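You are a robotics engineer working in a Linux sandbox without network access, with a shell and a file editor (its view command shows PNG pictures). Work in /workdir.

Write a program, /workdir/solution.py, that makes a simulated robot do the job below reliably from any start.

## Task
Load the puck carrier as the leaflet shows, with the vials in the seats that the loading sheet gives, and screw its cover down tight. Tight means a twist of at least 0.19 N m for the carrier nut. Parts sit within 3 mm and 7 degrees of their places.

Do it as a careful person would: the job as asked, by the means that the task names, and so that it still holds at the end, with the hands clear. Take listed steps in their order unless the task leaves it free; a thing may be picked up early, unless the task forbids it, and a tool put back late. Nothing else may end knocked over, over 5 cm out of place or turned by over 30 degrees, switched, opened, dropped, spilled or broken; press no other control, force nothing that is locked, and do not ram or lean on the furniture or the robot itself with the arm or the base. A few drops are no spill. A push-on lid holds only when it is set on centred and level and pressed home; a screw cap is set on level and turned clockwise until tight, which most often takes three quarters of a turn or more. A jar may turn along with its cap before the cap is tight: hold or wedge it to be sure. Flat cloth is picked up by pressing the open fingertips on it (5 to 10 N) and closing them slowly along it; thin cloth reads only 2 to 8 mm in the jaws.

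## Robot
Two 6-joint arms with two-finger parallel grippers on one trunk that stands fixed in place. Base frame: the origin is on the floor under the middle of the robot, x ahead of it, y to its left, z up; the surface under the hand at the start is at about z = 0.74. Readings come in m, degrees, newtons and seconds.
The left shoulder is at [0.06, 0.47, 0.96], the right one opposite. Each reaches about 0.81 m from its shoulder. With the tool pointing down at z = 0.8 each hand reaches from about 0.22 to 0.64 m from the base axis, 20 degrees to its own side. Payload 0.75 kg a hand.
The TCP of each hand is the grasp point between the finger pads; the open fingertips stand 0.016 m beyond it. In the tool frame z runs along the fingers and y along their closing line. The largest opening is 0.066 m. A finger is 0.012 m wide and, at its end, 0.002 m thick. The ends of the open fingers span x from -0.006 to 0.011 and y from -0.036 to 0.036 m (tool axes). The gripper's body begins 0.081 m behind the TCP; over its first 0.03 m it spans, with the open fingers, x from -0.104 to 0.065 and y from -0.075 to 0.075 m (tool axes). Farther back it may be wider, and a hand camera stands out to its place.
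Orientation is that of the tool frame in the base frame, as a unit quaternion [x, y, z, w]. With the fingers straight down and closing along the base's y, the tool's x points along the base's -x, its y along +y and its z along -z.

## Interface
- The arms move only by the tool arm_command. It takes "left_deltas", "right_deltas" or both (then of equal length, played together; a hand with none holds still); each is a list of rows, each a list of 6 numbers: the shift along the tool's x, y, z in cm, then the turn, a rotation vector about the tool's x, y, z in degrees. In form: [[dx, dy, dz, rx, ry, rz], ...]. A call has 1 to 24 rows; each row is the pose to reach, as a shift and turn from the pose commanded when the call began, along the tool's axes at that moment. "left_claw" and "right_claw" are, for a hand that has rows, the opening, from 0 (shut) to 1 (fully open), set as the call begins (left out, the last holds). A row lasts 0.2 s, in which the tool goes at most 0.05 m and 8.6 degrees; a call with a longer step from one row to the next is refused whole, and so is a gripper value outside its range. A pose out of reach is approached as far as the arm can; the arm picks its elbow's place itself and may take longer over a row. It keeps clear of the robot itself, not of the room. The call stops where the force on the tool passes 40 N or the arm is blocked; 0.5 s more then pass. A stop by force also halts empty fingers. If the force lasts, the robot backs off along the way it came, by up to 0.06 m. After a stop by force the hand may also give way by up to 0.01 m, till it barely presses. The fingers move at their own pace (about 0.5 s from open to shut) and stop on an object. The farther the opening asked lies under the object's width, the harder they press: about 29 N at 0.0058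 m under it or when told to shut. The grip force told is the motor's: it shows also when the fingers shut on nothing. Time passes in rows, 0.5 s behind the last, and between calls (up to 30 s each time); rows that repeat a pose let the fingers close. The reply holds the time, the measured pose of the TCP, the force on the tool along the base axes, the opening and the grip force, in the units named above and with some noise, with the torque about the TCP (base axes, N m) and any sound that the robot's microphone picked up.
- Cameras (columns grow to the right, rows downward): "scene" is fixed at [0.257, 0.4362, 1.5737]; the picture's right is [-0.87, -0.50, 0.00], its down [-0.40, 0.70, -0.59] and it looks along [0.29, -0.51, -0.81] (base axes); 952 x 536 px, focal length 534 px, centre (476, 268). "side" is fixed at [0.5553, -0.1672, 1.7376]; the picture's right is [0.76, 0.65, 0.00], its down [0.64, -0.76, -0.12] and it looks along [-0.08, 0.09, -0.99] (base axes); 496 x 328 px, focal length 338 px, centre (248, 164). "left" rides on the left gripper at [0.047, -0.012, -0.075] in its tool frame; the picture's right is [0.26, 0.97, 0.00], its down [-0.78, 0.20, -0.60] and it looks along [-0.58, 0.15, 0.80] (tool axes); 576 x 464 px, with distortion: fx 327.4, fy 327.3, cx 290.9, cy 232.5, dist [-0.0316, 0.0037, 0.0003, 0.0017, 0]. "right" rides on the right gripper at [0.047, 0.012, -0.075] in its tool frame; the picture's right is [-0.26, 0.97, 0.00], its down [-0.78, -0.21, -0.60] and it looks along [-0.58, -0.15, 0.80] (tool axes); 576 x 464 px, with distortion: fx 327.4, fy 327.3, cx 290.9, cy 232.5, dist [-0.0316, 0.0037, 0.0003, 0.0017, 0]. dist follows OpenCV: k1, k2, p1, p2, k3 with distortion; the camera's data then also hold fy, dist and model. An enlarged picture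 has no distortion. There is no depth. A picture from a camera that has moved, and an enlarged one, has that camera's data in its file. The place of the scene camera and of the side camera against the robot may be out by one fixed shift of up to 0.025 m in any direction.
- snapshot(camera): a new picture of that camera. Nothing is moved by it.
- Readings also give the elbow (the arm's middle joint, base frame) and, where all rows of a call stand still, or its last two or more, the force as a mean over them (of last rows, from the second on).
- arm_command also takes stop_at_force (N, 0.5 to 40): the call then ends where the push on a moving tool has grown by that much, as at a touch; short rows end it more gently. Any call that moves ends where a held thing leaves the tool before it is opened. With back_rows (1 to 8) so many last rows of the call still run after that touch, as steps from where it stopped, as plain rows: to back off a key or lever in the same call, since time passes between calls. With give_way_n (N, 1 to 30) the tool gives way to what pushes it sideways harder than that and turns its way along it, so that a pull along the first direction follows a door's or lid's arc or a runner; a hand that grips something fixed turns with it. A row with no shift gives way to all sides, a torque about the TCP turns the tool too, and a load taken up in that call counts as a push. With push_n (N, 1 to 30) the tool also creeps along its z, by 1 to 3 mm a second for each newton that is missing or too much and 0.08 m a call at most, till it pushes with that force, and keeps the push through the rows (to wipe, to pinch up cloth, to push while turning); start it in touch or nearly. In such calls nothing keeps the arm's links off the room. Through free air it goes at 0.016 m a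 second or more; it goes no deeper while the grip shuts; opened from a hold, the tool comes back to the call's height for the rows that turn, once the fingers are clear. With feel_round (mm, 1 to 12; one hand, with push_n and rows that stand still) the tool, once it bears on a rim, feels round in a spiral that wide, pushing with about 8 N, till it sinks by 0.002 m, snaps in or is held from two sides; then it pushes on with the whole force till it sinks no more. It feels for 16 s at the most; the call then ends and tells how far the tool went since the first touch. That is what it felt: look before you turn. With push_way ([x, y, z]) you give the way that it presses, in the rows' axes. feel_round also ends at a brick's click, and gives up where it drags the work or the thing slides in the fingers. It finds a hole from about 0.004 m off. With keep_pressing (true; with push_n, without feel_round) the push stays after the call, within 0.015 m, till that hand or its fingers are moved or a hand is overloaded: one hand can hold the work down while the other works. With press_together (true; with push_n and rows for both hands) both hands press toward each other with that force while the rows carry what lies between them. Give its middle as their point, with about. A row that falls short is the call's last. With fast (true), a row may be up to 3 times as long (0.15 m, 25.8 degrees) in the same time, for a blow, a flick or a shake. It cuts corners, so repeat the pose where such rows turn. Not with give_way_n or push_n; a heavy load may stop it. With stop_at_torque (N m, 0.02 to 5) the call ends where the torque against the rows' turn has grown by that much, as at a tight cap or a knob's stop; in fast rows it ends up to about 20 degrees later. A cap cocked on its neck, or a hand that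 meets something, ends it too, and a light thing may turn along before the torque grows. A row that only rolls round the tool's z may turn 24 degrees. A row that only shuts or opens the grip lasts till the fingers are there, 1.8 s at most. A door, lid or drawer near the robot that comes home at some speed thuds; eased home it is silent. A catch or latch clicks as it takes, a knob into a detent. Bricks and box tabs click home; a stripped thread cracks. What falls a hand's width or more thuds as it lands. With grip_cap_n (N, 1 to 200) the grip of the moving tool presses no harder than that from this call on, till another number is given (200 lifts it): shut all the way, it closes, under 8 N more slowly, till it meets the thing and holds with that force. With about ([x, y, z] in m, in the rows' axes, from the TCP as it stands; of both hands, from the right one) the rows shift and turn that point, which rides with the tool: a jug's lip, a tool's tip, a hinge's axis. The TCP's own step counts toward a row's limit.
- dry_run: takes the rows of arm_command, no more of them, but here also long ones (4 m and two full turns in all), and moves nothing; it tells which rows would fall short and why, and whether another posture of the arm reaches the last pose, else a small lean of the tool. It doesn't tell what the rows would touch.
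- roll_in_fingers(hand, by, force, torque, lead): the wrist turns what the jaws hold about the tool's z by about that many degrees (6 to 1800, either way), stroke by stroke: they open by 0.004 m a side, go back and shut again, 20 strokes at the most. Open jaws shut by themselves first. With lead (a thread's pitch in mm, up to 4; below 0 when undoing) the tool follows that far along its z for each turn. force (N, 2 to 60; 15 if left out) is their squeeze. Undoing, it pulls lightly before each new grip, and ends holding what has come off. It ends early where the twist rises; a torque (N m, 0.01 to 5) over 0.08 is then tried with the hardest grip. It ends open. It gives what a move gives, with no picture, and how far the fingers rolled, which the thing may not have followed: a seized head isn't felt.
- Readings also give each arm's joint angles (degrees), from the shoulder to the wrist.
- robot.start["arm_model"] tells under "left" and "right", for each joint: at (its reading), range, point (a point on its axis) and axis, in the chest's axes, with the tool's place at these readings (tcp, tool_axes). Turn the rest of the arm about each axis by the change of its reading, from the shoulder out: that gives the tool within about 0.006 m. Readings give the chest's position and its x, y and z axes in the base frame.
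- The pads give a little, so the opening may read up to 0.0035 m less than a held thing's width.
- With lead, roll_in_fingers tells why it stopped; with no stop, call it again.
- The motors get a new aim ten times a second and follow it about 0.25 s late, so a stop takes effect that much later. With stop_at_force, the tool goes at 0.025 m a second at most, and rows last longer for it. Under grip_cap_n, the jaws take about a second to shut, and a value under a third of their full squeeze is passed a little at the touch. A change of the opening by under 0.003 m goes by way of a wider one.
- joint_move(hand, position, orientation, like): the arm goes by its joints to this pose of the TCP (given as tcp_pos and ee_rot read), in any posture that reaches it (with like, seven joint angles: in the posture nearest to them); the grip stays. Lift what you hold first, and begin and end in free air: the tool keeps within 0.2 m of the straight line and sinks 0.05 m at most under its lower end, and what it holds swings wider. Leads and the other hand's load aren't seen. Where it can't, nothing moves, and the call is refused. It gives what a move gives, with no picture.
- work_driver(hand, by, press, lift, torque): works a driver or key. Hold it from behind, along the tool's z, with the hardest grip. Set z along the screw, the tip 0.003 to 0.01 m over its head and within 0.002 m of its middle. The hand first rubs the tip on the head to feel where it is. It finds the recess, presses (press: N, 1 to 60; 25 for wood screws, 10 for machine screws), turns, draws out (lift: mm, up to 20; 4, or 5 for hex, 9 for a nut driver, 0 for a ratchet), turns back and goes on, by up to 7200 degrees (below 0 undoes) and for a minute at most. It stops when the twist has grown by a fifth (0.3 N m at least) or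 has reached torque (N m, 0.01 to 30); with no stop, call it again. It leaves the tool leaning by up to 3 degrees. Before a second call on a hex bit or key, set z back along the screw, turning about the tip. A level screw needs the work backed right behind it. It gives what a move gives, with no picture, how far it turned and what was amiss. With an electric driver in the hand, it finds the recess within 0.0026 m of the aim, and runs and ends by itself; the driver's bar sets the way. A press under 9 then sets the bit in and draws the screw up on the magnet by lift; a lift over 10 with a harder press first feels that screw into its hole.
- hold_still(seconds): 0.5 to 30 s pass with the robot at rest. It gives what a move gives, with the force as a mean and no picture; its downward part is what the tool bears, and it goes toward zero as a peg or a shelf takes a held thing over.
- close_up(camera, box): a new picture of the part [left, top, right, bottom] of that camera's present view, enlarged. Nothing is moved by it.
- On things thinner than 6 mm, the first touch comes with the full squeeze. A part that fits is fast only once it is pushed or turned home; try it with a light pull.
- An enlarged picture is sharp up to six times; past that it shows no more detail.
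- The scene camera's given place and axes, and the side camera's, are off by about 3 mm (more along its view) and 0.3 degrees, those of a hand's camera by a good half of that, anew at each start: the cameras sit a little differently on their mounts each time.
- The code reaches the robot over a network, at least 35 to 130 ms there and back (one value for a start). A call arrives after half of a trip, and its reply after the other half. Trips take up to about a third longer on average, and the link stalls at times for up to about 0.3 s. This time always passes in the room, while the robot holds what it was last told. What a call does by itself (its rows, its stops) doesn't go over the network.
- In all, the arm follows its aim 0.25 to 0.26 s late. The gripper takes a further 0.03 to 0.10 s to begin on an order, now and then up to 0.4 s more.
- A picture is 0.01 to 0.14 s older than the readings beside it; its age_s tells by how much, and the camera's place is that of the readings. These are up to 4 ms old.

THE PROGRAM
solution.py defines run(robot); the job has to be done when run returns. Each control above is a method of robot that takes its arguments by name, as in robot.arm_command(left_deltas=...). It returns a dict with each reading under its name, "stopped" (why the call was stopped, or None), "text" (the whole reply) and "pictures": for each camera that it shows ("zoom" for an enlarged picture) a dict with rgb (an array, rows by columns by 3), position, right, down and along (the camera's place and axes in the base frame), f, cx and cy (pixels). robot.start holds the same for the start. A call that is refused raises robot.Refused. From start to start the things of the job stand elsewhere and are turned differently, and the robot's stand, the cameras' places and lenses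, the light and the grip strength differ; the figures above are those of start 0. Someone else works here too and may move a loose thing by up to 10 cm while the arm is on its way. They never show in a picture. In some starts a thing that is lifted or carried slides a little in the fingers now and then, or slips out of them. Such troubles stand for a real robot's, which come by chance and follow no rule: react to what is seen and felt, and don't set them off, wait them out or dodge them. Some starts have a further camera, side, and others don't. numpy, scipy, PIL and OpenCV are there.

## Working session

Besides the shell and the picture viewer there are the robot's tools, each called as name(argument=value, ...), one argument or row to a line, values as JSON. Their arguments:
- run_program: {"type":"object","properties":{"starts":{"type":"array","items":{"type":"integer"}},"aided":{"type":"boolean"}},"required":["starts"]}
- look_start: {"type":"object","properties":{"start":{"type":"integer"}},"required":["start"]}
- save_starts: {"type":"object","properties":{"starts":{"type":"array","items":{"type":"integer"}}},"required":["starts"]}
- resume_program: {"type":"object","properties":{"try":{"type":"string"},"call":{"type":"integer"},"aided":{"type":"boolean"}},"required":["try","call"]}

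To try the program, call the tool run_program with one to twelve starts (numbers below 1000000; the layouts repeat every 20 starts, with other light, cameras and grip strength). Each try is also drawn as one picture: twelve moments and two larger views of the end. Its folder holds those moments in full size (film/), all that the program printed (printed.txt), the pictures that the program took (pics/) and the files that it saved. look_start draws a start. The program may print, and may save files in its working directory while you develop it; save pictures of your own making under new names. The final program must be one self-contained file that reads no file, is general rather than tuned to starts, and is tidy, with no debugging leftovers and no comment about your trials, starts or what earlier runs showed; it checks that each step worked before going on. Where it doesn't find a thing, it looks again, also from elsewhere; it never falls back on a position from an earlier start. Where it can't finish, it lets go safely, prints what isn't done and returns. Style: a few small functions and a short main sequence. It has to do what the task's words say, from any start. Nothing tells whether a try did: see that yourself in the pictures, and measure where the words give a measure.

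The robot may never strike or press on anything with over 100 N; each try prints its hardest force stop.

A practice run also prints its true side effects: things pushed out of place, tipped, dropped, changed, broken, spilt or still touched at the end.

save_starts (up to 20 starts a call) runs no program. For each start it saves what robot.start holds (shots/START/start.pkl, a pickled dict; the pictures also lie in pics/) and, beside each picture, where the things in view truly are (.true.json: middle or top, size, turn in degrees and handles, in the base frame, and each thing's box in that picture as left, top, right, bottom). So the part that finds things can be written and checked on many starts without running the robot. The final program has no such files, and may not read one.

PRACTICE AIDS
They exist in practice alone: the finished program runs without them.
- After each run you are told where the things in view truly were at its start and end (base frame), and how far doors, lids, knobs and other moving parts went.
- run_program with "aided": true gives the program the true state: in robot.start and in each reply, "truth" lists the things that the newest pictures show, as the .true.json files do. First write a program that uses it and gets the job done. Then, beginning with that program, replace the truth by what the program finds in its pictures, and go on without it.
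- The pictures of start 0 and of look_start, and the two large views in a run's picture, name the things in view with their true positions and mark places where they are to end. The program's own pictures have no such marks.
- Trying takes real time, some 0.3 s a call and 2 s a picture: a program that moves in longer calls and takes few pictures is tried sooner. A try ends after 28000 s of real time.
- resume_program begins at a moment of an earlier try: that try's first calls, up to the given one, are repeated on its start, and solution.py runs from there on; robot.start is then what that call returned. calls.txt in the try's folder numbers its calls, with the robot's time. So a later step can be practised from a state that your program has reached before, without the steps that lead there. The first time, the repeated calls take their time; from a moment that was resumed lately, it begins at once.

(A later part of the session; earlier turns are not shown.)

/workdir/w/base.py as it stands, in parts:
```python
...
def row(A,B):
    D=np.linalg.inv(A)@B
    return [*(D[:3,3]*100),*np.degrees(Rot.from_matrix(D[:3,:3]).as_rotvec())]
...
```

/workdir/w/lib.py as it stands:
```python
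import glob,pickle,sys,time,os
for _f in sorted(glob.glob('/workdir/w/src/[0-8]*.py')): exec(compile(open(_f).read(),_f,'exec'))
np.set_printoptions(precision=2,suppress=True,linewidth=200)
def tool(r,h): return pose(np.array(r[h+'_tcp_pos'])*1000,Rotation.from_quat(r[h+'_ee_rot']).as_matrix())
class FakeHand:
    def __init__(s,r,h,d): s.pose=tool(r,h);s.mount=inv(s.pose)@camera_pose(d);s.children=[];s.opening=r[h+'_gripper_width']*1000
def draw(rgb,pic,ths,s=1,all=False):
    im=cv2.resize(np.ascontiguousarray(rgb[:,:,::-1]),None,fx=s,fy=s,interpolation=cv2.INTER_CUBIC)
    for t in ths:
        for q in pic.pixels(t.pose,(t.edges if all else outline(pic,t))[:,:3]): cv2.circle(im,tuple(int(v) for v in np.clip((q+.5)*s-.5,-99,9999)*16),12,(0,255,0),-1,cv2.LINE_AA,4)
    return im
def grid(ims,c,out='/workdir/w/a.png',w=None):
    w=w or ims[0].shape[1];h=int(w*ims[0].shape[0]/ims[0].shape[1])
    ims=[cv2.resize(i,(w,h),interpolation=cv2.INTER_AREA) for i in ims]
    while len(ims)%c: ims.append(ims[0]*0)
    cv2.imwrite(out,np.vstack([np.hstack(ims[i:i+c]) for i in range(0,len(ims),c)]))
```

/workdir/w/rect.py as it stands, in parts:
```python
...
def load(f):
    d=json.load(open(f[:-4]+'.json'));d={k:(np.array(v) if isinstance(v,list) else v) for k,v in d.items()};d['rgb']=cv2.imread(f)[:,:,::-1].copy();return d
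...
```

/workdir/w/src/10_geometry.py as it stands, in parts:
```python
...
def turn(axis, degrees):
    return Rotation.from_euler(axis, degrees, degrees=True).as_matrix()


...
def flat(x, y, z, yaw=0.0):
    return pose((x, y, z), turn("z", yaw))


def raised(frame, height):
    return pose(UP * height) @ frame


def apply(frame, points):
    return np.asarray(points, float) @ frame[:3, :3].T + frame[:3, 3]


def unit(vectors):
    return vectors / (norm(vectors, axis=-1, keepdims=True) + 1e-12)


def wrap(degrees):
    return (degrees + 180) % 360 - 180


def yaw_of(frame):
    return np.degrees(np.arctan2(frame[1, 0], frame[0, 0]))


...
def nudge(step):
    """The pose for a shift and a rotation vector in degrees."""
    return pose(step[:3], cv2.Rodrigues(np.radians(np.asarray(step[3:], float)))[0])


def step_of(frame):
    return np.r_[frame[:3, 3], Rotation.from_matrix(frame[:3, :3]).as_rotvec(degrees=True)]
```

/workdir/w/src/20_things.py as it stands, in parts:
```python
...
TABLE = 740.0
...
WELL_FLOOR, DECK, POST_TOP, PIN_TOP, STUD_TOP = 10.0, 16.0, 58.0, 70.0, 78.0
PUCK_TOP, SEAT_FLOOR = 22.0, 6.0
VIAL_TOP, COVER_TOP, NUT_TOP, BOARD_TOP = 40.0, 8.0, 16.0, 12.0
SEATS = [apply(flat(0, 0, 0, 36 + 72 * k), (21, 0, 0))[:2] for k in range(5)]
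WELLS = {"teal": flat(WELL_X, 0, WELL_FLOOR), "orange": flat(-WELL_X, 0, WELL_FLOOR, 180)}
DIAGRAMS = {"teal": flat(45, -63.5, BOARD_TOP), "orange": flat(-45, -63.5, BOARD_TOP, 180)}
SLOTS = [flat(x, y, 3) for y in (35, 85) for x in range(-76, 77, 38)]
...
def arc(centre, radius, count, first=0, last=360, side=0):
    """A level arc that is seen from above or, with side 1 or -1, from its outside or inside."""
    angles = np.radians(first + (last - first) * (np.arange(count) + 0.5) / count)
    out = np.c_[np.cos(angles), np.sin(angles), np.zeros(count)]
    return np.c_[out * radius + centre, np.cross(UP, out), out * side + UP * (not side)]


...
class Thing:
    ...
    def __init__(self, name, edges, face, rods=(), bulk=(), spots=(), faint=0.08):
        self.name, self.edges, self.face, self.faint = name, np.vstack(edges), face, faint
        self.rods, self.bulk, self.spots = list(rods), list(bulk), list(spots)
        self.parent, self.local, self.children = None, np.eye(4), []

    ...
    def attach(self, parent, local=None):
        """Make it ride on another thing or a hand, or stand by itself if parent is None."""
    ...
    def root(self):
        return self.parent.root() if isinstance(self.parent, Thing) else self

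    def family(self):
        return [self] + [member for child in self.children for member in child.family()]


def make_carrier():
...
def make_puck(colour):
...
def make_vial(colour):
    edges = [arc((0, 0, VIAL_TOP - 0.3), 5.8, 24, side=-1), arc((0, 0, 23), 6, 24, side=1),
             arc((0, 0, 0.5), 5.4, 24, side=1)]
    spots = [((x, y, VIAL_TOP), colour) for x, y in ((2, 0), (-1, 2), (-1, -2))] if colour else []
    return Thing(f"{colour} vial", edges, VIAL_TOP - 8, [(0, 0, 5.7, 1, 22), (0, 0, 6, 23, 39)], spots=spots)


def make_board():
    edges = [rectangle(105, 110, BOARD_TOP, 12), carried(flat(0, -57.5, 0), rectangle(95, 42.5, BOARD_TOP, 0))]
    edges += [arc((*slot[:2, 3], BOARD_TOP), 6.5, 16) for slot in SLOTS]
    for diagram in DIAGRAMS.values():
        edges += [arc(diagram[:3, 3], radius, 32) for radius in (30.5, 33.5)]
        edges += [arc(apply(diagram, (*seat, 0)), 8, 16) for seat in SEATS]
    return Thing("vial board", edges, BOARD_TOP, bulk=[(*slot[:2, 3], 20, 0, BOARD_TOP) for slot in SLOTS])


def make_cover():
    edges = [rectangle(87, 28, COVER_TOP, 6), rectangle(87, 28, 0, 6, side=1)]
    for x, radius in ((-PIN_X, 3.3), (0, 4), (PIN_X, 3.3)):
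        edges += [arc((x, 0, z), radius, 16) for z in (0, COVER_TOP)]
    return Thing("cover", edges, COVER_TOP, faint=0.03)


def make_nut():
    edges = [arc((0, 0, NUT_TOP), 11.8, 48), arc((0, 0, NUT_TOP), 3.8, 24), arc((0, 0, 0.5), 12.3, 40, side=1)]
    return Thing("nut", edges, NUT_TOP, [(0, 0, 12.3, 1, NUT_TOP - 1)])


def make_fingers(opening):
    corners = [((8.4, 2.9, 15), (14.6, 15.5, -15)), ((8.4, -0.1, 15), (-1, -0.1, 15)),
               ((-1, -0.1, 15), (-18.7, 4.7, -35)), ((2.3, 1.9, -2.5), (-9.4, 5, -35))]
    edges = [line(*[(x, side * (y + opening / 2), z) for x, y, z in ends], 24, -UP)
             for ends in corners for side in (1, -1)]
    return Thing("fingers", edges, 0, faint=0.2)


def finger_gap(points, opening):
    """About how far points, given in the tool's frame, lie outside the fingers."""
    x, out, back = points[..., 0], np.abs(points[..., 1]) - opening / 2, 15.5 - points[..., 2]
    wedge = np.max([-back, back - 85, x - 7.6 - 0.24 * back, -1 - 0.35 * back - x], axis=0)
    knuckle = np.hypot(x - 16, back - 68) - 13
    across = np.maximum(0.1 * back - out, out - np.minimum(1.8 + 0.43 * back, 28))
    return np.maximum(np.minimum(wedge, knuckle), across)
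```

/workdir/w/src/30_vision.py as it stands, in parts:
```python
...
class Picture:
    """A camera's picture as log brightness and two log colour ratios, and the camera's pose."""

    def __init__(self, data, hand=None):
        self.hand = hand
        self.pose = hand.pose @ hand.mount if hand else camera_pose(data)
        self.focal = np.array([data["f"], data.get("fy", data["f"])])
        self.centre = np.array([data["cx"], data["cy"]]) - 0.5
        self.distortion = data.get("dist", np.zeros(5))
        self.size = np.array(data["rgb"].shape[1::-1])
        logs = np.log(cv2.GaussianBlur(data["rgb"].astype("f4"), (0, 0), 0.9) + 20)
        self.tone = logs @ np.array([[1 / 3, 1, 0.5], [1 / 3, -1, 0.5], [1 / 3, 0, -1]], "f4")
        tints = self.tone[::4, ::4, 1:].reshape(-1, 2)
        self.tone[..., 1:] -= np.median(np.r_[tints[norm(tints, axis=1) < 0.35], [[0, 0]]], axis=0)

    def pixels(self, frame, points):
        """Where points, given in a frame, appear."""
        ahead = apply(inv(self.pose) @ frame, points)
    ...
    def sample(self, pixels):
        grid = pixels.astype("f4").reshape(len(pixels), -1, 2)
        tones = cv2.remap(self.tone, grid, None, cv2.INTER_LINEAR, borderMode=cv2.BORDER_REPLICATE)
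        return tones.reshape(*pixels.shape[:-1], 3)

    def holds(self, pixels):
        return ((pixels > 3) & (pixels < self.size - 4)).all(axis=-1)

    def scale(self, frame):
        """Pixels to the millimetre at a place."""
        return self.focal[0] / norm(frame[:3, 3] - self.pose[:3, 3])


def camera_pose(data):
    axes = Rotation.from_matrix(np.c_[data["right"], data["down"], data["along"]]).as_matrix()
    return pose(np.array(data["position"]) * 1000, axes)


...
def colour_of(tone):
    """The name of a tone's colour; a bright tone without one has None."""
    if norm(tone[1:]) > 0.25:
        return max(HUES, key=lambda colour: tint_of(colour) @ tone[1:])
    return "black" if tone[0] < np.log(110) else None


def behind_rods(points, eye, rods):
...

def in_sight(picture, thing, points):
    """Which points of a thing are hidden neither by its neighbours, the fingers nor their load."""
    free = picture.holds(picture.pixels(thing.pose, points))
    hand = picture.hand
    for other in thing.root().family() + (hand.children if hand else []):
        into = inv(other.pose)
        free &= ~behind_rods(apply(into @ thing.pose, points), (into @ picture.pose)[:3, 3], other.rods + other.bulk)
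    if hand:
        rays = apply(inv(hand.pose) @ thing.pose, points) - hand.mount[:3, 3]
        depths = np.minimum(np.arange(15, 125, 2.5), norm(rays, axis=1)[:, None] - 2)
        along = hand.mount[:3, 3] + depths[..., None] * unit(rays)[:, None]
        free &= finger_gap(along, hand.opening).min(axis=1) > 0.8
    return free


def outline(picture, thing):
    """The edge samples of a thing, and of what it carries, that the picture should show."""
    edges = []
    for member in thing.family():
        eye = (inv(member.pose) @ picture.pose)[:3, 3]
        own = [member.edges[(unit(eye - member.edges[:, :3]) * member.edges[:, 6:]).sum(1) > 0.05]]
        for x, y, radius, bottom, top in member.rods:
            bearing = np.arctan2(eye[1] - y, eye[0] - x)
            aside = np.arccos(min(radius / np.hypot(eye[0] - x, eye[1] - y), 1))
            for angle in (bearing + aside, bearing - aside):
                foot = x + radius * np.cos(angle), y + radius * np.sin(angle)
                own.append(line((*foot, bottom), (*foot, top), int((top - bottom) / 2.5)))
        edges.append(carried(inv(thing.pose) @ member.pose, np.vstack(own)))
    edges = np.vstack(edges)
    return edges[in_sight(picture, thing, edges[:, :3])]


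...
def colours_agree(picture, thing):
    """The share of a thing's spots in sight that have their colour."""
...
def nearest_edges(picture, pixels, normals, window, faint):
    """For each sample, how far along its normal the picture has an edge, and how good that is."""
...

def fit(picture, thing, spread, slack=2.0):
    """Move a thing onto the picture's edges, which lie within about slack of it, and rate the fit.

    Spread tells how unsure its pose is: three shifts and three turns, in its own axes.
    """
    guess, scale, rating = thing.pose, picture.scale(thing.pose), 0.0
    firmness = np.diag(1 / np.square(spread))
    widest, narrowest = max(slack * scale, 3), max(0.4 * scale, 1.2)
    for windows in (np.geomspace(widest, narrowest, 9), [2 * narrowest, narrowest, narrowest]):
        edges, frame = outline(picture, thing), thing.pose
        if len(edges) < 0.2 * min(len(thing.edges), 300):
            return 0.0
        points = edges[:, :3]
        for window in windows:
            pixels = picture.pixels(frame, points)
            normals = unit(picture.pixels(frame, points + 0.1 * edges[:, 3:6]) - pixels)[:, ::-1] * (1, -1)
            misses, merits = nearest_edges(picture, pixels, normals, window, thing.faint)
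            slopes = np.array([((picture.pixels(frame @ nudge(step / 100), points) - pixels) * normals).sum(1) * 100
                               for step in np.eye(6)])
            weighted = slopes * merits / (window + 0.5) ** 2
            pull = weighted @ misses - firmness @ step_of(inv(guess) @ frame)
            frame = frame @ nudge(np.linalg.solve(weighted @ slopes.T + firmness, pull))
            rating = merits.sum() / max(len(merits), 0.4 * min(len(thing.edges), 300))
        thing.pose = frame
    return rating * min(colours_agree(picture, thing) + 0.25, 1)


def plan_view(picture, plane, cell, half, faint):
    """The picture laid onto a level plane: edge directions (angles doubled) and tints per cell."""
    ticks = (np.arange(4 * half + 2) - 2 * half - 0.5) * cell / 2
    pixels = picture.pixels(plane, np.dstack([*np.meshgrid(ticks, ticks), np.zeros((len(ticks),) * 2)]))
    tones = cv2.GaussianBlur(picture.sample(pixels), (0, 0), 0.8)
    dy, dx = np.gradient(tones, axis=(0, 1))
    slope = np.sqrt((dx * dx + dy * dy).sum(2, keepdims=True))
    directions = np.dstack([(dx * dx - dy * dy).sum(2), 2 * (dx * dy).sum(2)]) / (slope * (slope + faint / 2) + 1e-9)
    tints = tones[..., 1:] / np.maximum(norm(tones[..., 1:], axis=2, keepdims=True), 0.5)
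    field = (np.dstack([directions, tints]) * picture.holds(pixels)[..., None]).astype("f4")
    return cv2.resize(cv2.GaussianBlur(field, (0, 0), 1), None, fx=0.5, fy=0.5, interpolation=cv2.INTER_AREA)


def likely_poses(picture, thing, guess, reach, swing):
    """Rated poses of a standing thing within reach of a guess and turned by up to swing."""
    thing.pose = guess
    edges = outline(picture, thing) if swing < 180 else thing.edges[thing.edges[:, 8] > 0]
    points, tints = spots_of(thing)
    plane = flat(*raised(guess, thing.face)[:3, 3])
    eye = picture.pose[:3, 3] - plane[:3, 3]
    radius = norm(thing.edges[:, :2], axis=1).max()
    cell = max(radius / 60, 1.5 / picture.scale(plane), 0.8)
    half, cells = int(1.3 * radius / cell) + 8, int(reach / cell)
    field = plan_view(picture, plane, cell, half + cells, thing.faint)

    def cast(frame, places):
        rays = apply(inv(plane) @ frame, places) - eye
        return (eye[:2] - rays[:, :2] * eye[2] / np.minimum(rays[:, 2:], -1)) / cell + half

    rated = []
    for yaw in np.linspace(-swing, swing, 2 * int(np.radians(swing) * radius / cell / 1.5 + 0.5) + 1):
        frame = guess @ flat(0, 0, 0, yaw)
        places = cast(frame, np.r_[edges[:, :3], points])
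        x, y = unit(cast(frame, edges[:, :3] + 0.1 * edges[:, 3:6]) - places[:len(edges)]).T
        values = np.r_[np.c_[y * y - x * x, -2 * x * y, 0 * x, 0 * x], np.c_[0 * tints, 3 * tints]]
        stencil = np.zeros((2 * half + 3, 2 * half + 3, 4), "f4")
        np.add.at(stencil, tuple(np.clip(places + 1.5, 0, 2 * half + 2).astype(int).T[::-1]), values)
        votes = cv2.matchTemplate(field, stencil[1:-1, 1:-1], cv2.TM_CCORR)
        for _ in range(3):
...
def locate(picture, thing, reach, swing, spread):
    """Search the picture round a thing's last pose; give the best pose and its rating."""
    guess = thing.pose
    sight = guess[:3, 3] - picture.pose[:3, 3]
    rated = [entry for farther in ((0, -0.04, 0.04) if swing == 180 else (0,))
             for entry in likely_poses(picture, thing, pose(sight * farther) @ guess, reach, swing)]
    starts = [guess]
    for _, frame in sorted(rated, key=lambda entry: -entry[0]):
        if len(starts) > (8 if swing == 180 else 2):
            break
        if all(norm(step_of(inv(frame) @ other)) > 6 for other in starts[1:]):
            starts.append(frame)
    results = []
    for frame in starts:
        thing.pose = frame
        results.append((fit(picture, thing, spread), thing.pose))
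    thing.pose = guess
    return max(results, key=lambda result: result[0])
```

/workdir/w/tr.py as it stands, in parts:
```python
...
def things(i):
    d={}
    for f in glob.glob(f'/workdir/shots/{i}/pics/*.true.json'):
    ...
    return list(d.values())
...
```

View /workdir/w/a.png

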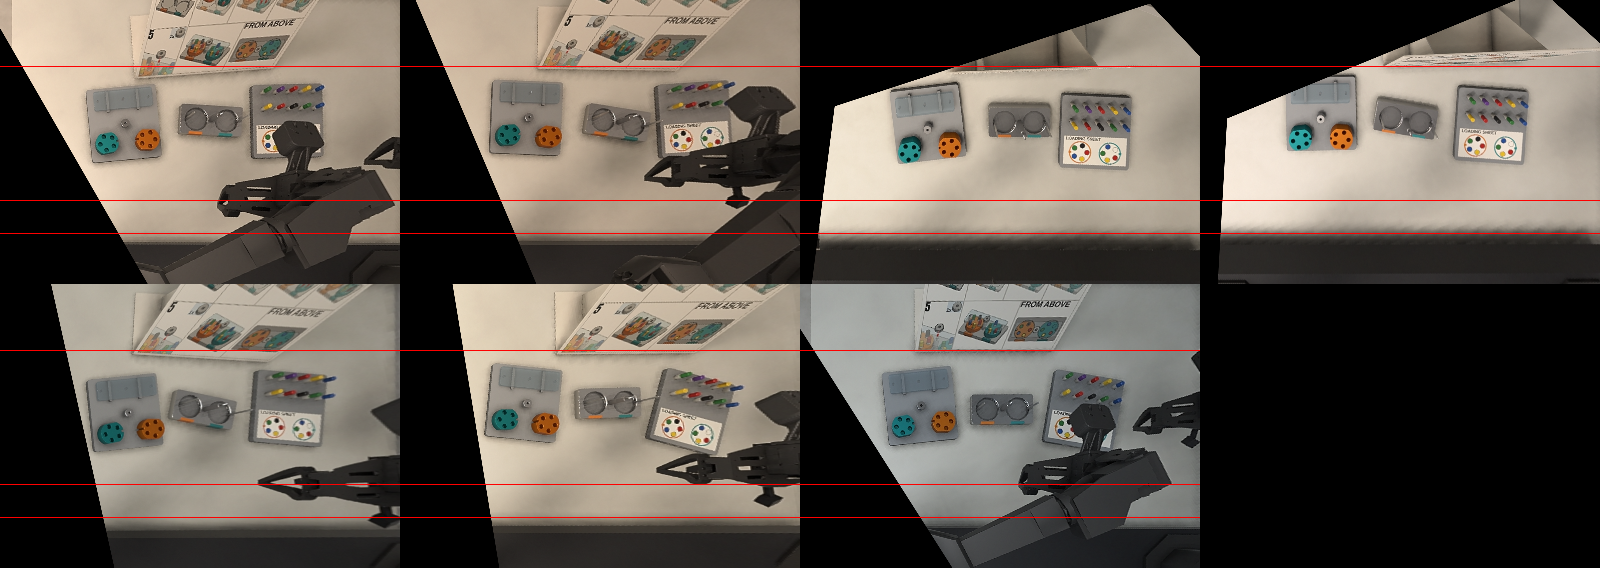

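```bash
cd /workdir/w/src && df -h /workdir | tail -1 && python3 - <<'E'
s=open('30_vision.py').read()
a=s.index('def in_sight');b=s.index('def outline')
s=s[:a]+'''def behind_fingers(points, eye, opening):
    """Which points the fingers hide from an eye; all are given in the tool's frame."""
    rays = points - eye
    depths = np.minimum(norm(eye) + np.arange(-75, 35, 2.5), norm(rays, axis=1)[:, None] - 2)
    return finger_gap(eye + depths[..., None] * unit(rays)[:, None], opening).min(axis=1) < 0.8


def in_sight(picture, thing, points):
    """Which points of a thing are hidden neither by its neighbours nor by fingers and their load."""
    free = picture.holds(picture.pixels(thing.pose, points))
    for other in thing.root().family() + [load for hand in picture.hands for load in hand.children]:
        into = inv(other.pose)
        free &= ~behind_rods(apply(into @ thing.pose, points), (into @ picture.pose)[:3, 3], other.rods + other.bulk)
    for hand in picture.hands:
        into = hand.mount @ inv(picture.pose) if hand is picture.hands[0] else inv(hand.pose)
        free &= ~behind_fingers(apply(into @ thing.pose, points), (into @ picture.pose)[:3, 3], hand.opening)
    return free


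'''+s[b:]
s=s.replace('''    """A camera's picture as log brightness and two log colour ratios, and the camera's pose."""

    def __init__(self, data, hand=None):
        self.hand = hand
        self.pose = hand.pose @ hand.mount if hand else camera_pose(data)
''','''    """A camera's picture as log brightness and two log colour ratios, and the camera's pose.

    Hands are those that may be in the picture; the first of them carries the camera.
    """

    def __init__(self, data, hands=()):
        self.hands = hands
        self.pose = hands[0].pose @ hands[0].mount if hands else camera_pose(data)
''')
s=s.replace('''def outline(picture, thing):
    """The edge samples of a thing, and of what it carries, that the picture should show."""
    edges = []
    for member in thing.family():''','''def outline(picture, thing, alone=False):
    """The edge samples of a thing, and of what it carries, that the picture should show."""
    edges = []
    for member in [thing] if alone else thing.family():''')
a=s.index('def fit(');b=s.index('def plan_view')
s=s[:a]+'''def edge_pull(picture, frame, edges, slack, faint):
    """The normal equations that move edge samples onto the picture's edges, and their merits."""
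    points, window = edges[:, :3], slack * max(picture.scale(frame), 2.5)
    pixels = picture.pixels(frame, points)
    normals = unit(picture.pixels(frame, points + 0.1 * edges[:, 3:6]) - pixels)[:, ::-1] * (1, -1)
    misses, merits = nearest_edges(picture, pixels, normals, window, faint)
    slopes = np.array([((picture.pixels(frame @ nudge(step / 100), points) - pixels) * normals).sum(1) * 100
                       for step in np.eye(6)])
    weighted = slopes * merits / (window + 0.5) ** 2
    return weighted @ slopes.T, weighted @ misses, merits.sum(), len(merits)


def fit(pictures, thing, spread, slack=1.6, alone=False):
    """Move a thing onto the pictures' edges, which lie within about slack of it, and rate the fit.

    Spread tells how unsure its pose is: three shifts and three turns, in its own axes.
    """
    guess, firmness = thing.pose, np.diag(1 / np.square(spread))
    enough = 0.4 * min(len(thing.edges), 300)
    for slacks in (np.geomspace(slack, 0.45, 9), (0.8, 0.45, 0.45)):
        views = [(picture, outline(picture, thing, alone)) for picture in pictures]
        if sum(len(edges) for _, edges in views) < enough / 2:
            return 0.0
        for near in slacks:
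            pulls = [edge_pull(picture, thing.pose, edges, near, thing.faint) for picture, edges in views if len(edges)]
            stiffness, pull, merit, count = map(sum, zip(*pulls))
            pull = pull - firmness @ step_of(inv(guess) @ thing.pose)
            thing.pose = thing.pose @ nudge(np.linalg.solve(stiffness + firmness, pull))
    return merit / max(count, enough) * min(colours_agree(pictures[0], thing) + 0.25, 1)


'''+s[b:]
s=s.replace("fit(picture, thing, spread)","fit([picture], thing, spread)").replace("if swing == 180 else (0,))","if swing == 180 and picture.hands else (0,))")
open('30_vision.py','w').write(s)
E
cat > 40_hand.py <<'E'


# ---------------------------------------------------------------- the arms

SHOULDERS = {"left": np.array([60.0, 470.0, 960.0]), "right": np.array([60.0, -470.0, 960.0])}
UPPER_ARM, FOREARM, WRIST_TO_TCP = np.array([59.55, 0.0, 300.0]), 300.0, 200.0
WRIST_REACH = 592.0
PLAY = np.array([0.28, 0.6, 0.3, 0.13, 0.18, 0.18])  # how far friction lets each joint trail its aim
PINCH = np.array([1.5, 0.0, 10.0])  # where the pads bear, in the tool's frame
WIDE_OPEN = 66.0
TRAVEL_HEIGHT = TABLE + 145


class Trouble(Exception):
    """A step did not work."""


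def tool_at(shoulder, joints):
    upper = turn("ZY", joints[:2])
    lower = upper @ turn("Y", joints[2])
    tool = lower @ turn("ZYZ", joints[3:])
    return pose(shoulder + upper @ UPPER_ARM + lower[:, 2] * FOREARM + tool[:, 2] * WRIST_TO_TCP, tool)


def joint_rates(shoulder, joints):
    """How the tool shifts and turns, in its own axes, for each degree of each joint."""
    back = inv(tool_at(shoulder, joints))
    return np.array([step_of(back @ tool_at(shoulder, joints + step / 100)) * 100 for step in np.eye(6)]).T


def grasp(point, heading, lean):
    """The tool's pose that pinches a point from above, the fingers leaning towards the heading."""
    return pose(point, turn("ZY", (heading, 180 - lean))) @ pose(-PINCH)


def backed(tool, distance):
    """The tool drawn back so that its camera keeps the pinched point in view."""
    return tool @ pose((distance / 3, 0, -distance))


class Hand:
    """An arm with its gripper and camera. Its pose is the reading, set right by what it has seen."""

    def __init__(self, robot, side):
        self.robot, self.side, self.shoulder = robot, side, SHOULDERS[side]
        self.other, self.children = None, []
        self.skew = np.eye(4)  # the true tool against the read one, before the wrist's roll
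        self.trail = np.zeros(6)  # where each joint's aim lies within its play
        self.note(robot.start)
        self.mount = inv(self.read) @ camera_pose(robot.start["pictures"][side])

    def note(self, reply):
        axes = Rotation.from_quat(reply[f"{self.side}_ee_rot"]).as_matrix()
        self.read = pose(np.array(reply[f"{self.side}_tcp_pos"]) * 1000, axes)
        self.opening = reply[f"{self.side}_gripper_width"] * 1000
        signs = (-1, 1, 1, -1, 1, -1) if self.side == "left" else 1
        self.joints = np.delete(reply[f"{self.side}_joint angles"], 2) * signs
        return reply

    @property
    def pose(self):
        roll = nudge((0, 0, 0, 0, 0, self.joints[5]))
        return self.read @ roll.T @ self.skew @ roll

    def level(self, seen):
        """Learn the tool's skew from a thing that was seen tilted but stands level; give its pose."""
        righting = Rotation.align_vectors([UP], [seen[:3, 2]])[0].as_matrix()
        before, roll = self.pose, flat(0, 0, 0, self.joints[5])
        self.skew = roll @ inv(self.read) @ pose(before[:3, 3], righting @ before[:3, :3]) @ roll.T
        return self.pose @ inv(before) @ seen

    def bearing(self, frame):
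        x, y, _ = frame[:3, 3] - self.shoulder
        return np.degrees(np.arctan2(y, x))

    def spare_reach(self, tool):
        return WRIST_REACH - norm(apply(tool, (0, 0, -WRIST_TO_TCP)) - self.shoulder)

    def picture(self, around=None, radius=None):
        """A picture of the whole view, or an enlarged one of a radius round a frame."""
        if around is None:
            return Picture(self.robot.snapshot(camera=self.side)["pictures"][self.side], (self, self.other))
        whole = Picture(self.robot.start["pictures"][self.side], (self,))
        reply = self.robot.close_up(camera=self.side, box=whole.box(around, radius))
        return Picture(reply["pictures"]["zoom"], (self, self.other))

    def send(self, steps, **options):
        """Play steps, each a shift and a turn from the present aim, in the tool's axes."""
        begun = np.eye(4)
        for first in range(0, len(steps), 24):
            frames = [nudge(step) for step in steps[first:first + 24]]
            rows = [(step_of(inv(begun) @ frame) / (10, 10, 10, 1, 1, 1)).tolist() for frame in frames]
            reply = self.note(self.robot.arm_command(**{f"{self.side}_deltas": rows}, **options))
            if reply["stopped"] and "push_n" not in options:
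                raise Trouble(f"the {self.side} arm was stopped: {reply['stopped']}")
            begun = frames[-1]

    def grip(self, opening):
        self.send([np.zeros(6)], **{f"{self.side}_claw": float(min(opening / WIDE_OPEN, 1))})

    def move(self, *goals, pace=25):
        """Go through poses of the tool on straight lines, at so many millimetres a row."""
        frames = [np.eye(4)]
        for goal in goals:
            leg = step_of(inv(frames[-1]) @ inv(self.read) @ goal @ inv(self.pose) @ self.read)
            count = int(max(norm(leg[:3]) / pace, norm(leg[3:]) / 6)) + 1
            frames += [frames[-1] @ nudge(leg * (k + 1) / count) for k in range(count)]
        rates = joint_rates(self.shoulder, self.joints)
        trail = np.clip(self.trail + 3 * np.linalg.solve(rates, leg), -PLAY, PLAY)
        frames[-1] = frames[-1] @ nudge(rates @ (trail - self.trail))
        self.trail = trail
        self.send([step_of(frame) for frame in frames[1:]])

    def travel(self, goal):
        """Go to a pose, over the tops of all parts unless it is close by."""
        ends = (self.pose, goal) if norm(goal[:2, 3] - self.pose[:2, 3]) > 15 else ()
        self.move(*[raised(end, TRAVEL_HEIGHT - end[2, 3]) for end in ends if end[2, 3] < TRAVEL_HEIGHT], goal)

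    def park(self):
        place = flat(280, 0.55 * self.shoulder[1], TRAVEL_HEIGHT + 40)
        self.travel(grasp(place[:3, 3], self.bearing(place), 15))

    def steer(self, point, target, pace=6):
        """Take a point of the tool straight to a target by shifts alone, making up for joint play.

        Turns are carried out in coarse lumps, so they would spoil fine moves. Gives the way left.
        """
        rates = joint_rates(self.shoulder, self.joints)
        per_shift = inv(rates)[:, :3]
        at_point = rates[:3] + np.cross(np.radians(rates[3:].T), point).T
        way = (target - apply(self.pose, point)) @ self.read[:3, :3]
        count = int(norm(way) / pace) + 1
        shift, gone, steps, before = np.zeros(3), np.zeros(6), [], self.joints
        for k in range(count):
            shift = shift + way / count
            for _ in range(300):
                aims = self.trail + per_shift @ shift
                reached = np.clip(gone, aims - PLAY, aims + PLAY)
                shift = shift + 0.3 * (way * (k + 1) / count - at_point @ reached)
            gone = reached
            steps.append(np.r_[shift, 0, 0, 0])
        self.send(steps)
        moved = self.joints - before
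        self.trail = np.where(abs(moved) > 0.25, np.sign(moved) * PLAY, np.clip(aims - moved, -PLAY, PLAY))
        return target - apply(self.pose, point)

    def settle(self, point, target, within):
        """Steer until the point is within a distance of the upright line through the target."""
        for _ in range(8):
            left = target - apply(self.pose, point)
            if norm(left[:2]) < within and abs(left[2]) < 1.5:
                return
            self.steer(point, target - UP * left[2] * (0 < left[2] < 1.5))

    def push(self, point, target, pace=3):
        """Steer towards a target that the point may not get to, then take the strain off the arm."""
        left = self.steer(point, target, pace)
        if norm(left) > 2:
            back = np.r_[-left @ self.read[:3, :3], 0, 0, 0]
            self.send(np.linspace(0, back, int(norm(left) / 15) + 2)[1:])
        return left
E
python3 - <<'E'
s=open('30_vision.py').read()
s=s.replace('''

def camera_pose(data):''','''
    def box(self, frame, radius):
        """The part of the picture that shows a radius round a place."""
        half = self.size / 2 * np.clip(2 * radius * self.scale(frame) / self.size[1], 1 / 6, 0.95)
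        middle = np.clip(self.pixels(frame, np.zeros(3)), half, self.size - half)
        return np.r_[middle - half, middle + half].round().astype(int).tolist()


def camera_pose(data):''')
open('30_vision.py','w').write(s)
E
cat > 50_finding.py <<'E'


# ---------------------------------------------------------------- finding things

FOUND = 0.33  # the least rating of a fit that counts


def survey(robot, thing, reach):
    """Search round a thing's last place with the fixed cameras, for a hand to have a closer look."""
    results = []
    for camera in sorted({"scene", "side"} & set(robot.start["pictures"])):
        whole = Picture(robot.start["pictures"][camera])
        reply = robot.close_up(camera=camera, box=whole.box(thing.pose, reach + thing.radius))
        results.append(locate(Picture(reply["pictures"]["zoom"]), thing, reach, 180, (20, 20, 8, 0.3, 0.3, 10)))
        if results[-1][0] > FOUND + 0.12:
            break
    rating, seen = max(results, key=lambda result: result[0])
    if rating > 0.8 * FOUND:
        thing.pose = flat(*seen[:2, 3], thing.pose[2, 3], yaw_of(seen))


def calibrate(hand):
    """Find how the hand's camera sits on its mount from the open fingers in its picture."""
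    fingers = make_fingers(hand.opening)
    for turned in (0, 25, -25):
        hand.move(hand.pose @ flat(0, 0, 0, turned))
        picture = hand.picture()
        picture.hands, results = (), []
        for x, y in itertools.product((-2, 2), repeat=2):
            fingers.pose = hand.pose @ flat(x, y, 0)
            results.append((fit([picture], fingers, (4, 4, 3, 0.15, 0.15, 0.15), slack=3), fingers.pose))
        rating, seen = max(results, key=lambda result: result[0])
        if rating > FOUND:
            hand.mount = inv(seen) @ picture.pose
            return
    raise Trouble(f"the {hand.side} camera does not show its fingers")


def recognise(picture, thing, reach, swing):
    """The pose in which a standing thing shows in a hand's picture, or None."""
    tilt = thing.radius / 50
    rating, seen = locate(picture, thing, reach, swing, (15, 15, 10, tilt, tilt, 10 if swing else 0.1))
    return seen if rating > FOUND else None


def look(hand, thing, reach=12, swing=6):
    """Update a standing thing's pose from where the hand is; give the picture, or None if unseen."""
    picture = hand.picture()
    seen = recognise(picture, thing, reach, swing)
    if seen is None:
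        return None
    thing.pose = hand.level(seen)
    picture.pose = hand.pose @ hand.mount
    return picture


def viewpoint(hand, frame, distance, lean, aside=0):
    views = [backed(grasp(frame[:3, 3], hand.bearing(frame) + aside, more), distance) for more in range(lean, 60, 3)]
    return next((view for view in views if hand.spare_reach(view) > 10), views[-1])


def find(hand, thing):
    """Look for a standing thing from well above it, from other sides and with the fixed cameras."""
    for aside, reach in ((0, 130), (25, 130), (-25, 400), (0, 0)):
        hand.travel(viewpoint(hand, raised(thing.pose, thing.face), 100 + 0.5 * thing.radius, 5, aside))
        picture = look(hand, thing, 40, 12) or look(hand, thing, 120, 180)
        if picture:
            return picture
        if reach:
            hand.park()
            survey(hand.robot, thing, reach)
    raise Trouble(f"the {thing.name} is not to be seen")


def approach(hand, thing, hover, known=False):
    """Bring the hand to hover(), a pose by a standing thing, and see the thing from there."""
    for attempt in range(3):
        if attempt or not known:
            find(hand, thing)
        for _ in range(3):
            hand.travel(hover())
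            picture = look(hand, thing)
            if not picture:
                break
            if norm(step_of(inv(hand.pose) @ hover())) < 8:
                return picture
    raise Trouble(f"the hand does not get to the {thing.name}")


def colour_at(picture, thing, point):
    """The colour round a point of a thing; a hidden point raises Trouble."""
    points = arc(point, 2.5, 8)[:, :3]
    if not in_sight(picture, thing, points).all():
        raise Trouble(f"a part of the {thing.name} is hidden")
    return colour_of(np.median(picture.sample(picture.pixels(thing.pose, points)), axis=0))


def read_board(hand, board):
    """Note the vials that stand on the board, and give the sheet's (puck, seat, colour) entries."""
    picture = approach(hand, board, lambda: viewpoint(hand, board.pose, 190, 0))
    caps = [colour_at(picture, board, apply(slot, (0, 0, VIAL_TOP - 3))) for slot in SLOTS]
    entries = [(colour_at(picture, board, apply(diagram, (32, 0, 0))), seat,
                colour_at(picture, board, apply(diagram, (*seat, 0)))) for diagram in DIAGRAMS for seat in SEATS]
    wanted = [colour for _, _, colour in entries if colour]
    if {puck for puck, _, _ in entries} != set(WELLS) or any(wanted.count(c) > caps.count(c) for c in wanted):
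        raise Trouble("the sheet does not read as a load of these pucks and vials")
    for slot, colour in zip(SLOTS, caps):
        if colour:
            make_vial(colour).attach(board, slot)
    return [entry for entry in entries if entry[2]]
E
cat > 60_handling.py <<'E'


# ---------------------------------------------------------------- handling things

def take_hold(hand, thing, grip, width, above, known=False):
    """Shut the fingers on a thing at grip(), a pose of the tool, coming from a height above it."""
    hand.grip(WIDE_OPEN)
    approach(hand, thing.root(), lambda: raised(grip(), above), known)
    goal = grip()
    hand.grip(width + 16)
    hand.move(raised(goal, above - 6))
    hand.settle(PINCH, apply(raised(goal, above - 8), PINCH), 1.5)
    hand.settle(PINCH, apply(goal, PINCH), 0.7)
    missed = norm(apply(goal, PINCH) - apply(hand.pose, PINCH)) > 3
    if not missed:
        hand.grip(0)
    if missed or not -3.5 < hand.opening - width < 1.5:
        let_go(hand, width + 16, above)
        raise Trouble(f"the fingers missed the {thing.name}")


def let_go(hand, opening, rise):
    hand.grip(opening)
    hand.steer(PINCH, apply(hand.pose, PINCH) + UP * rise)


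def pick_up(hand, thing, grip, width, known=False):
    take_hold(hand, thing, grip, width, 28, known)
    thing.attach(hand)
    hand.steer(thing.local[:3, 3], thing.pose[:3, 3] + UP * 40, pace=4)
    if abs(hand.opening - width) > 4:
        raise Trouble(f"the {thing.name} slipped from the fingers")


def watch(hand, home, thing):
    """A picture from the idle hand, with the camera placed by how the thing's home shows in it."""
    carrier = home.root()
    picture = hand.picture(pose((thing.pose[:3, 3] + home.pose[:3, 3] + carrier.pose[:3, 3]) / 3), 90)
    seen = recognise(picture, carrier, 45, 12)
    if seen is None:
        return None
    picture.pose = carrier.pose @ inv(seen) @ picture.pose
    believed = home.pose
    if fit([picture], home, (0.5, 0.5, 0.3, 0.2, 0.2, 0.5), slack=0.8, alone=True) > FOUND:
        picture.pose = believed @ inv(home.pose) @ picture.pose
    home.pose = believed
    return picture


def sight(hand, thing, home, blind):
    """Measure where a held thing is against its home; blind: it hides that from its own hand."""
    own = None if blind else look(hand, home.root())
    if own:
        fit([own], home, (0.5, 0.5, 0.3, 0.2, 0.2, 1), slack=0.8, alone=True)
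        thing.pose = locate(own, thing, 5, 0, (2, 2, 2, 3, 3, 2))[1]
    pictures = [picture for picture in (own, watch(hand.other, home, thing)) if picture]
    if not pictures:
        return False
    if not own:
        thing.pose = locate(pictures[0], thing, 30, 10, (10, 10, 10, 3, 3, 5))[1]
    return fit(pictures, thing, (2, 2, 2, 3, 3, 2)) > FOUND


def line_up(hand, thing, home, local, height, blind):
    """Bring a held thing to a height over its place, checking by eye until it is there."""
    for _ in range(5):
        if not sight(hand, thing, home, blind):
            raise Trouble(f"the {thing.name} is not to be seen over its place")
        goal = raised(home.pose @ local, height)
        off = step_of(inv(goal) @ thing.pose)
        askew = norm(off[3:5]) > 60 / thing.radius ** 0.5 / 8 or abs(off[5]) * thing.radius > 60
        if askew:
            hand.move(raised(goal, 2) @ inv(thing.local), pace=8)
        hand.settle(thing.local[:3, 3], goal[:3, 3], 0.45)
        if not askew and norm(off[:2]) < 2.5 and abs(off[2]) < 8:
            return


def lower(hand, thing, place, height):
    """Lower a held thing to a height over its place; give the height at which it comes to rest."""
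    hand.push(thing.local[:3, 3], raised(place, height)[:3, 3])
    return thing.pose[2, 3] - place[2, 3]


def put_in(hand, thing, home, local, mouths, blind=False):
    """Carry a held thing to its place on its home and ease it past each height where it may catch."""
    hand.other.travel(viewpoint(hand.other, raised(home.pose @ local, 10), 200, 38))
    hand.travel(raised(home.pose @ local, mouths[0] + 20) @ inv(thing.local))
    for mouth in mouths:
        for attempt in range(4):
            line_up(hand, thing, home, local, mouth + 3, blind)
            if lower(hand, thing, home.pose @ local, mouth - 7) < mouth - 3:
                break
            hand.steer(thing.local[:3, 3], thing.pose[:3, 3] + UP * 4)
        else:
            raise Trouble(f"the {thing.name} does not go in")
    return lower(hand, thing, home.pose @ local, -8)


def leave(hand, thing, home, local):
    """Let go of a thing, draw the hand up and check that the thing sits in its place."""
    thing.attach(home, local)
    let_go(hand, hand.opening + 7, 45)
    hand.grip(WIDE_OPEN)
    picture = look(hand, home.root())
    fit([picture or hand.picture()], thing, (0.7, 0.7, 3, 2, 2, 2), slack=2.5)
E
cat > 70_job.py <<'E'


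# ---------------------------------------------------------------- the job

WORK_SPOT = np.array([325.0, 5.0])  # where both hands reach the whole carrier from above


def draw_near(hand, carrier, lane):
    """Slide the carrier by its post out from between the boards, to where both hands reach it."""
    def grip():
        grips = [grasp(apply(carrier.pose, (0, 0, 42)), hand.bearing(carrier.pose), lean) for lean in range(15, 50, 3)]
        return next((tool for tool in grips if hand.spare_reach(raised(tool, 50)) > 0), grips[-1])

    take_hold(hand, carrier, grip, 14, 58)
    level = apply(hand.pose, PINCH)[2]
    for spot, within in (((WORK_SPOT[0] + 50, lane), 45), (WORK_SPOT, 8)):
        target, lag = np.r_[spot, level], np.zeros(3)
        for _ in range(4):
            left = target - apply(hand.pose, PINCH)
            if norm(left[:2]) < within:
                break
            lag = hand.push(PINCH, target + unit(left * (1, 1, 0)) * min(norm(lag), 60), pace=8)
    let_go(hand, 30, 60)
    hand.grip(WIDE_OPEN)
    carrier.pose = flat(*apply(hand.pose, PINCH)[:2], carrier.pose[2, 3], yaw_of(carrier.pose))
    find(hand, carrier)


def load_puck(hand, puck, carrier, well):
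    def grip():
        return puck.pose @ grasp((0, 0, PUCK_TOP - 6), yaw_of(well), 8)

    pick_up(hand, puck, grip, 58)
    put_in(hand, puck, carrier, well, (PIN_TOP - WELL_FLOOR, DECK - WELL_FLOOR), blind=True)
    leave(hand, puck, carrier, well)


def clearance(tool, opening, things):
    """The least gap between the fingers and the rods of some things."""
    return min(finger_gap(apply(inv(tool) @ thing.pose, np.linspace((x, y, bottom), (x, y, top), 12)), opening).min()
               - radius for thing in things for x, y, radius, bottom, top in thing.rods)


def load_vial(hand, vial, puck, seat):
    def merit(heading):
        tool = flat(*place[:3, 3], heading) @ held
        return (min(clearance(tool, 18, puck.root().family()), 6) + min(hand.spare_reach(raised(tool, 90)), 0)
                - abs(heading - hand.bearing(place)) / 40)

    held = grasp((0, 0, VIAL_TOP - 7), 0, 20)
    vial.pose = flat(*vial.pose[:3, 3], hand.bearing(vial.pose))
    pick_up(hand, vial, lambda: vial.pose @ held, 12, known=True)
    place = puck.pose @ flat(*seat, SEAT_FLOOR)
    heading = max(hand.bearing(place) + np.arange(-80, 61, 10), key=merit)
    local = flat(*seat, SEAT_FLOOR, heading - yaw_of(puck.pose))
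    put_in(hand, vial, puck, local, (PUCK_TOP - SEAT_FLOOR,))
    leave(hand, vial, puck, local)


def fit_cover(hand, cover, carrier):
    def grip():
        if abs(wrap(yaw_of(cover.pose) - hand.bearing(cover.pose) + 30)) > 90:
            cover.pose = cover.pose @ flat(0, 0, 0, 180)
        return cover.pose @ grasp((0, 0, 4), 0, 20)

    local = flat(0, 0, POST_TOP)
    pick_up(hand, cover, grip, 56)
    put_in(hand, cover, carrier, local, (STUD_TOP - POST_TOP, PIN_TOP - POST_TOP))
    leave(hand, cover, carrier, local)


def fit_nut(hand, nut, carrier):
    def grip():
        nut.pose = flat(*nut.pose[:3, 3], hand.bearing(nut.pose))
        return nut.pose @ grasp((-PINCH[0], 0, NUT_TOP - 7), 0, 0)

    pick_up(hand, nut, grip, 25)
    local = flat(0, 0, POST_TOP + COVER_TOP + 9, hand.bearing(carrier.pose) - yaw_of(carrier.pose))
    hand.other.travel(viewpoint(hand.other, raised(carrier.pose @ local, 10), 200, 38))
    hand.travel(raised(carrier.pose @ local, 23) @ inv(nut.local))
    line_up(hand, nut, carrier, local, 6, False)
    lower(hand, nut, carrier.pose @ local, -8)
    for _ in range(3):
        print(hand.note(hand.robot.roll_in_fingers(hand=hand.side, by=1800, lead=1, torque=0.3))["text"])
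        sight(hand, nut, carrier, True)
    leave(hand, nut, carrier, flat(0, 0, POST_TOP + COVER_TOP))


def run(robot):
    left, right = Hand(robot, "left"), Hand(robot, "right")
    left.other, right.other = right, left
    carrier, board, cover, nut = make_carrier(), make_board(), make_cover(), make_nut()
    pucks = {colour: make_puck(colour) for colour in WELLS}
    for hand in (left, right):
        hand.park()
        calibrate(hand)
    for thing, height in ((carrier, 0), (board, 0), (cover, 19), (pucks["teal"], 12), (pucks["orange"], 12)):
        thing.pose = flat(500, 0, TABLE + height)
        survey(robot, thing, 400)
    nut.pose = flat(*np.mean([thing.pose[:2, 3] for thing in (cover, *pucks.values())], axis=0), TABLE + 12)
    survey(robot, nut, 110)
    entries = read_board(right, board)
    draw_near(right, carrier, (board.pose[1, 3] + nut.pose[1, 3]) / 2)
    for colour, puck in pucks.items():
        load_puck(left, puck, carrier, WELLS[colour])
    for puck, seat, colour in entries:
        load_vial(right, next(v for v in board.children if v.name == f"{colour} vial"), pucks[puck], seat)
    fit_cover(left, cover, carrier)
    fit_nut(left, nut, carrier)
    left.park()
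    right.park()
E
python3 - <<'E'
s=open('20_things.py').read()
s=s.replace('''DIAGRAMS = {"teal": flat(45, -63.5, BOARD_TOP), "orange": flat(-45, -63.5, BOARD_TOP, 180)}''','''DIAGRAMS = [flat(45, -63.5, BOARD_TOP), flat(-45, -63.5, BOARD_TOP, 180)]''').replace("DIAGRAMS.values()","DIAGRAMS")
s=s.replace("        self.parent, self.local, self.children","        self.radius = norm(self.edges[:, :2], axis=1).max()\n        self.parent, self.local, self.children")
open('20_things.py','w').write(s)
s=open('30_vision.py').read()
s=s.replace("    radius = norm(thing.edges[:, :2], axis=1).max()\n    cell = max(radius / 60","    cell = max(thing.radius / 60").replace("int(1.3 * radius / cell)","int(1.3 * thing.radius / cell)").replace("np.radians(swing) * radius","np.radians(swing) * thing.radius")
open('30_vision.py','w').write(s)
E
cd /workdir; cat > w/t3.py <<'E'
exec(open('/workdir/w/lib.py').read())
sys.path.insert(0,'w');from tr import things
ims=[]
for st in(0,1,3):
  T={t['name']:t for t in things(st)}['vial board']
  for l in pickle.load(open(f'runs/005_start{st}/log.pkl','rb')):
    if l[0]=='pic' and l[1]=='right' and 'dist' in l[2]:
        pic=Picture(l[2],(FakeHand(l[3],l[1],l[2]),));b=make_board();b.pose=flat(T['centre'][0]*1e3,T['centre'][1]*1e3,740,T['yaw'])
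        if len(outline(pic,b))<450: continue
        r,F=locate(pic,b,40,12,(15,15,10,3,3,10));print(st,r,step_of(inv(b.pose)@F));b.pose=F
        g=np.dstack([*np.meshgrid(np.arange(-115,115,.3),np.arange(115,-115,-.3)),np.zeros((767,767))+12])
        im=cv2.remap(l[2]['rgb'][:,:,::-1],pic.pixels(F,g).astype('f4'),None,2)
        for x,y in b.edges[:,:2]: cv2.circle(im,(int((x+115)/.3+.5),int((115-y)/.3+.5)),1,(0,255,0),-1)
        ims.append(im)
grid(ims[:2],2)
E
python3 w/t3.py
```

```text
/dev/vda        252G  2.0G   80G   3% /
0 0.5640845403105118 [-8.68  0.73 -4.24 -2.14  1.79  3.32]
0 0.5093802742206412 [-12.37   0.07  -5.67  -1.99   1.44   3.12]
0 0.5492712269604249 [-18.7   -3.83  -6.03  -2.52   1.94   3.91]
1 0.5879368200486342 [11.65  4.1  -1.49 -1.4  -4.4   4.88]
1 0.5597281513253689 [ 5.94  5.5  -1.02 -0.82 -4.54  5.16]
1 0.5596382076175596 [17.11  7.77 -0.22 -0.99 -4.6   4.25]
3 0.5735792029892411 [ 5.12  0.99 -0.23 -1.63 -2.26  4.02]
3 0.5594713528469767 [ 1.35  1.67 -0.59 -1.34 -2.31  4.17]
3 0.5571608557464829 [ 5.83  1.43 -0.73 -1.65 -2.12  3.9 ]
```

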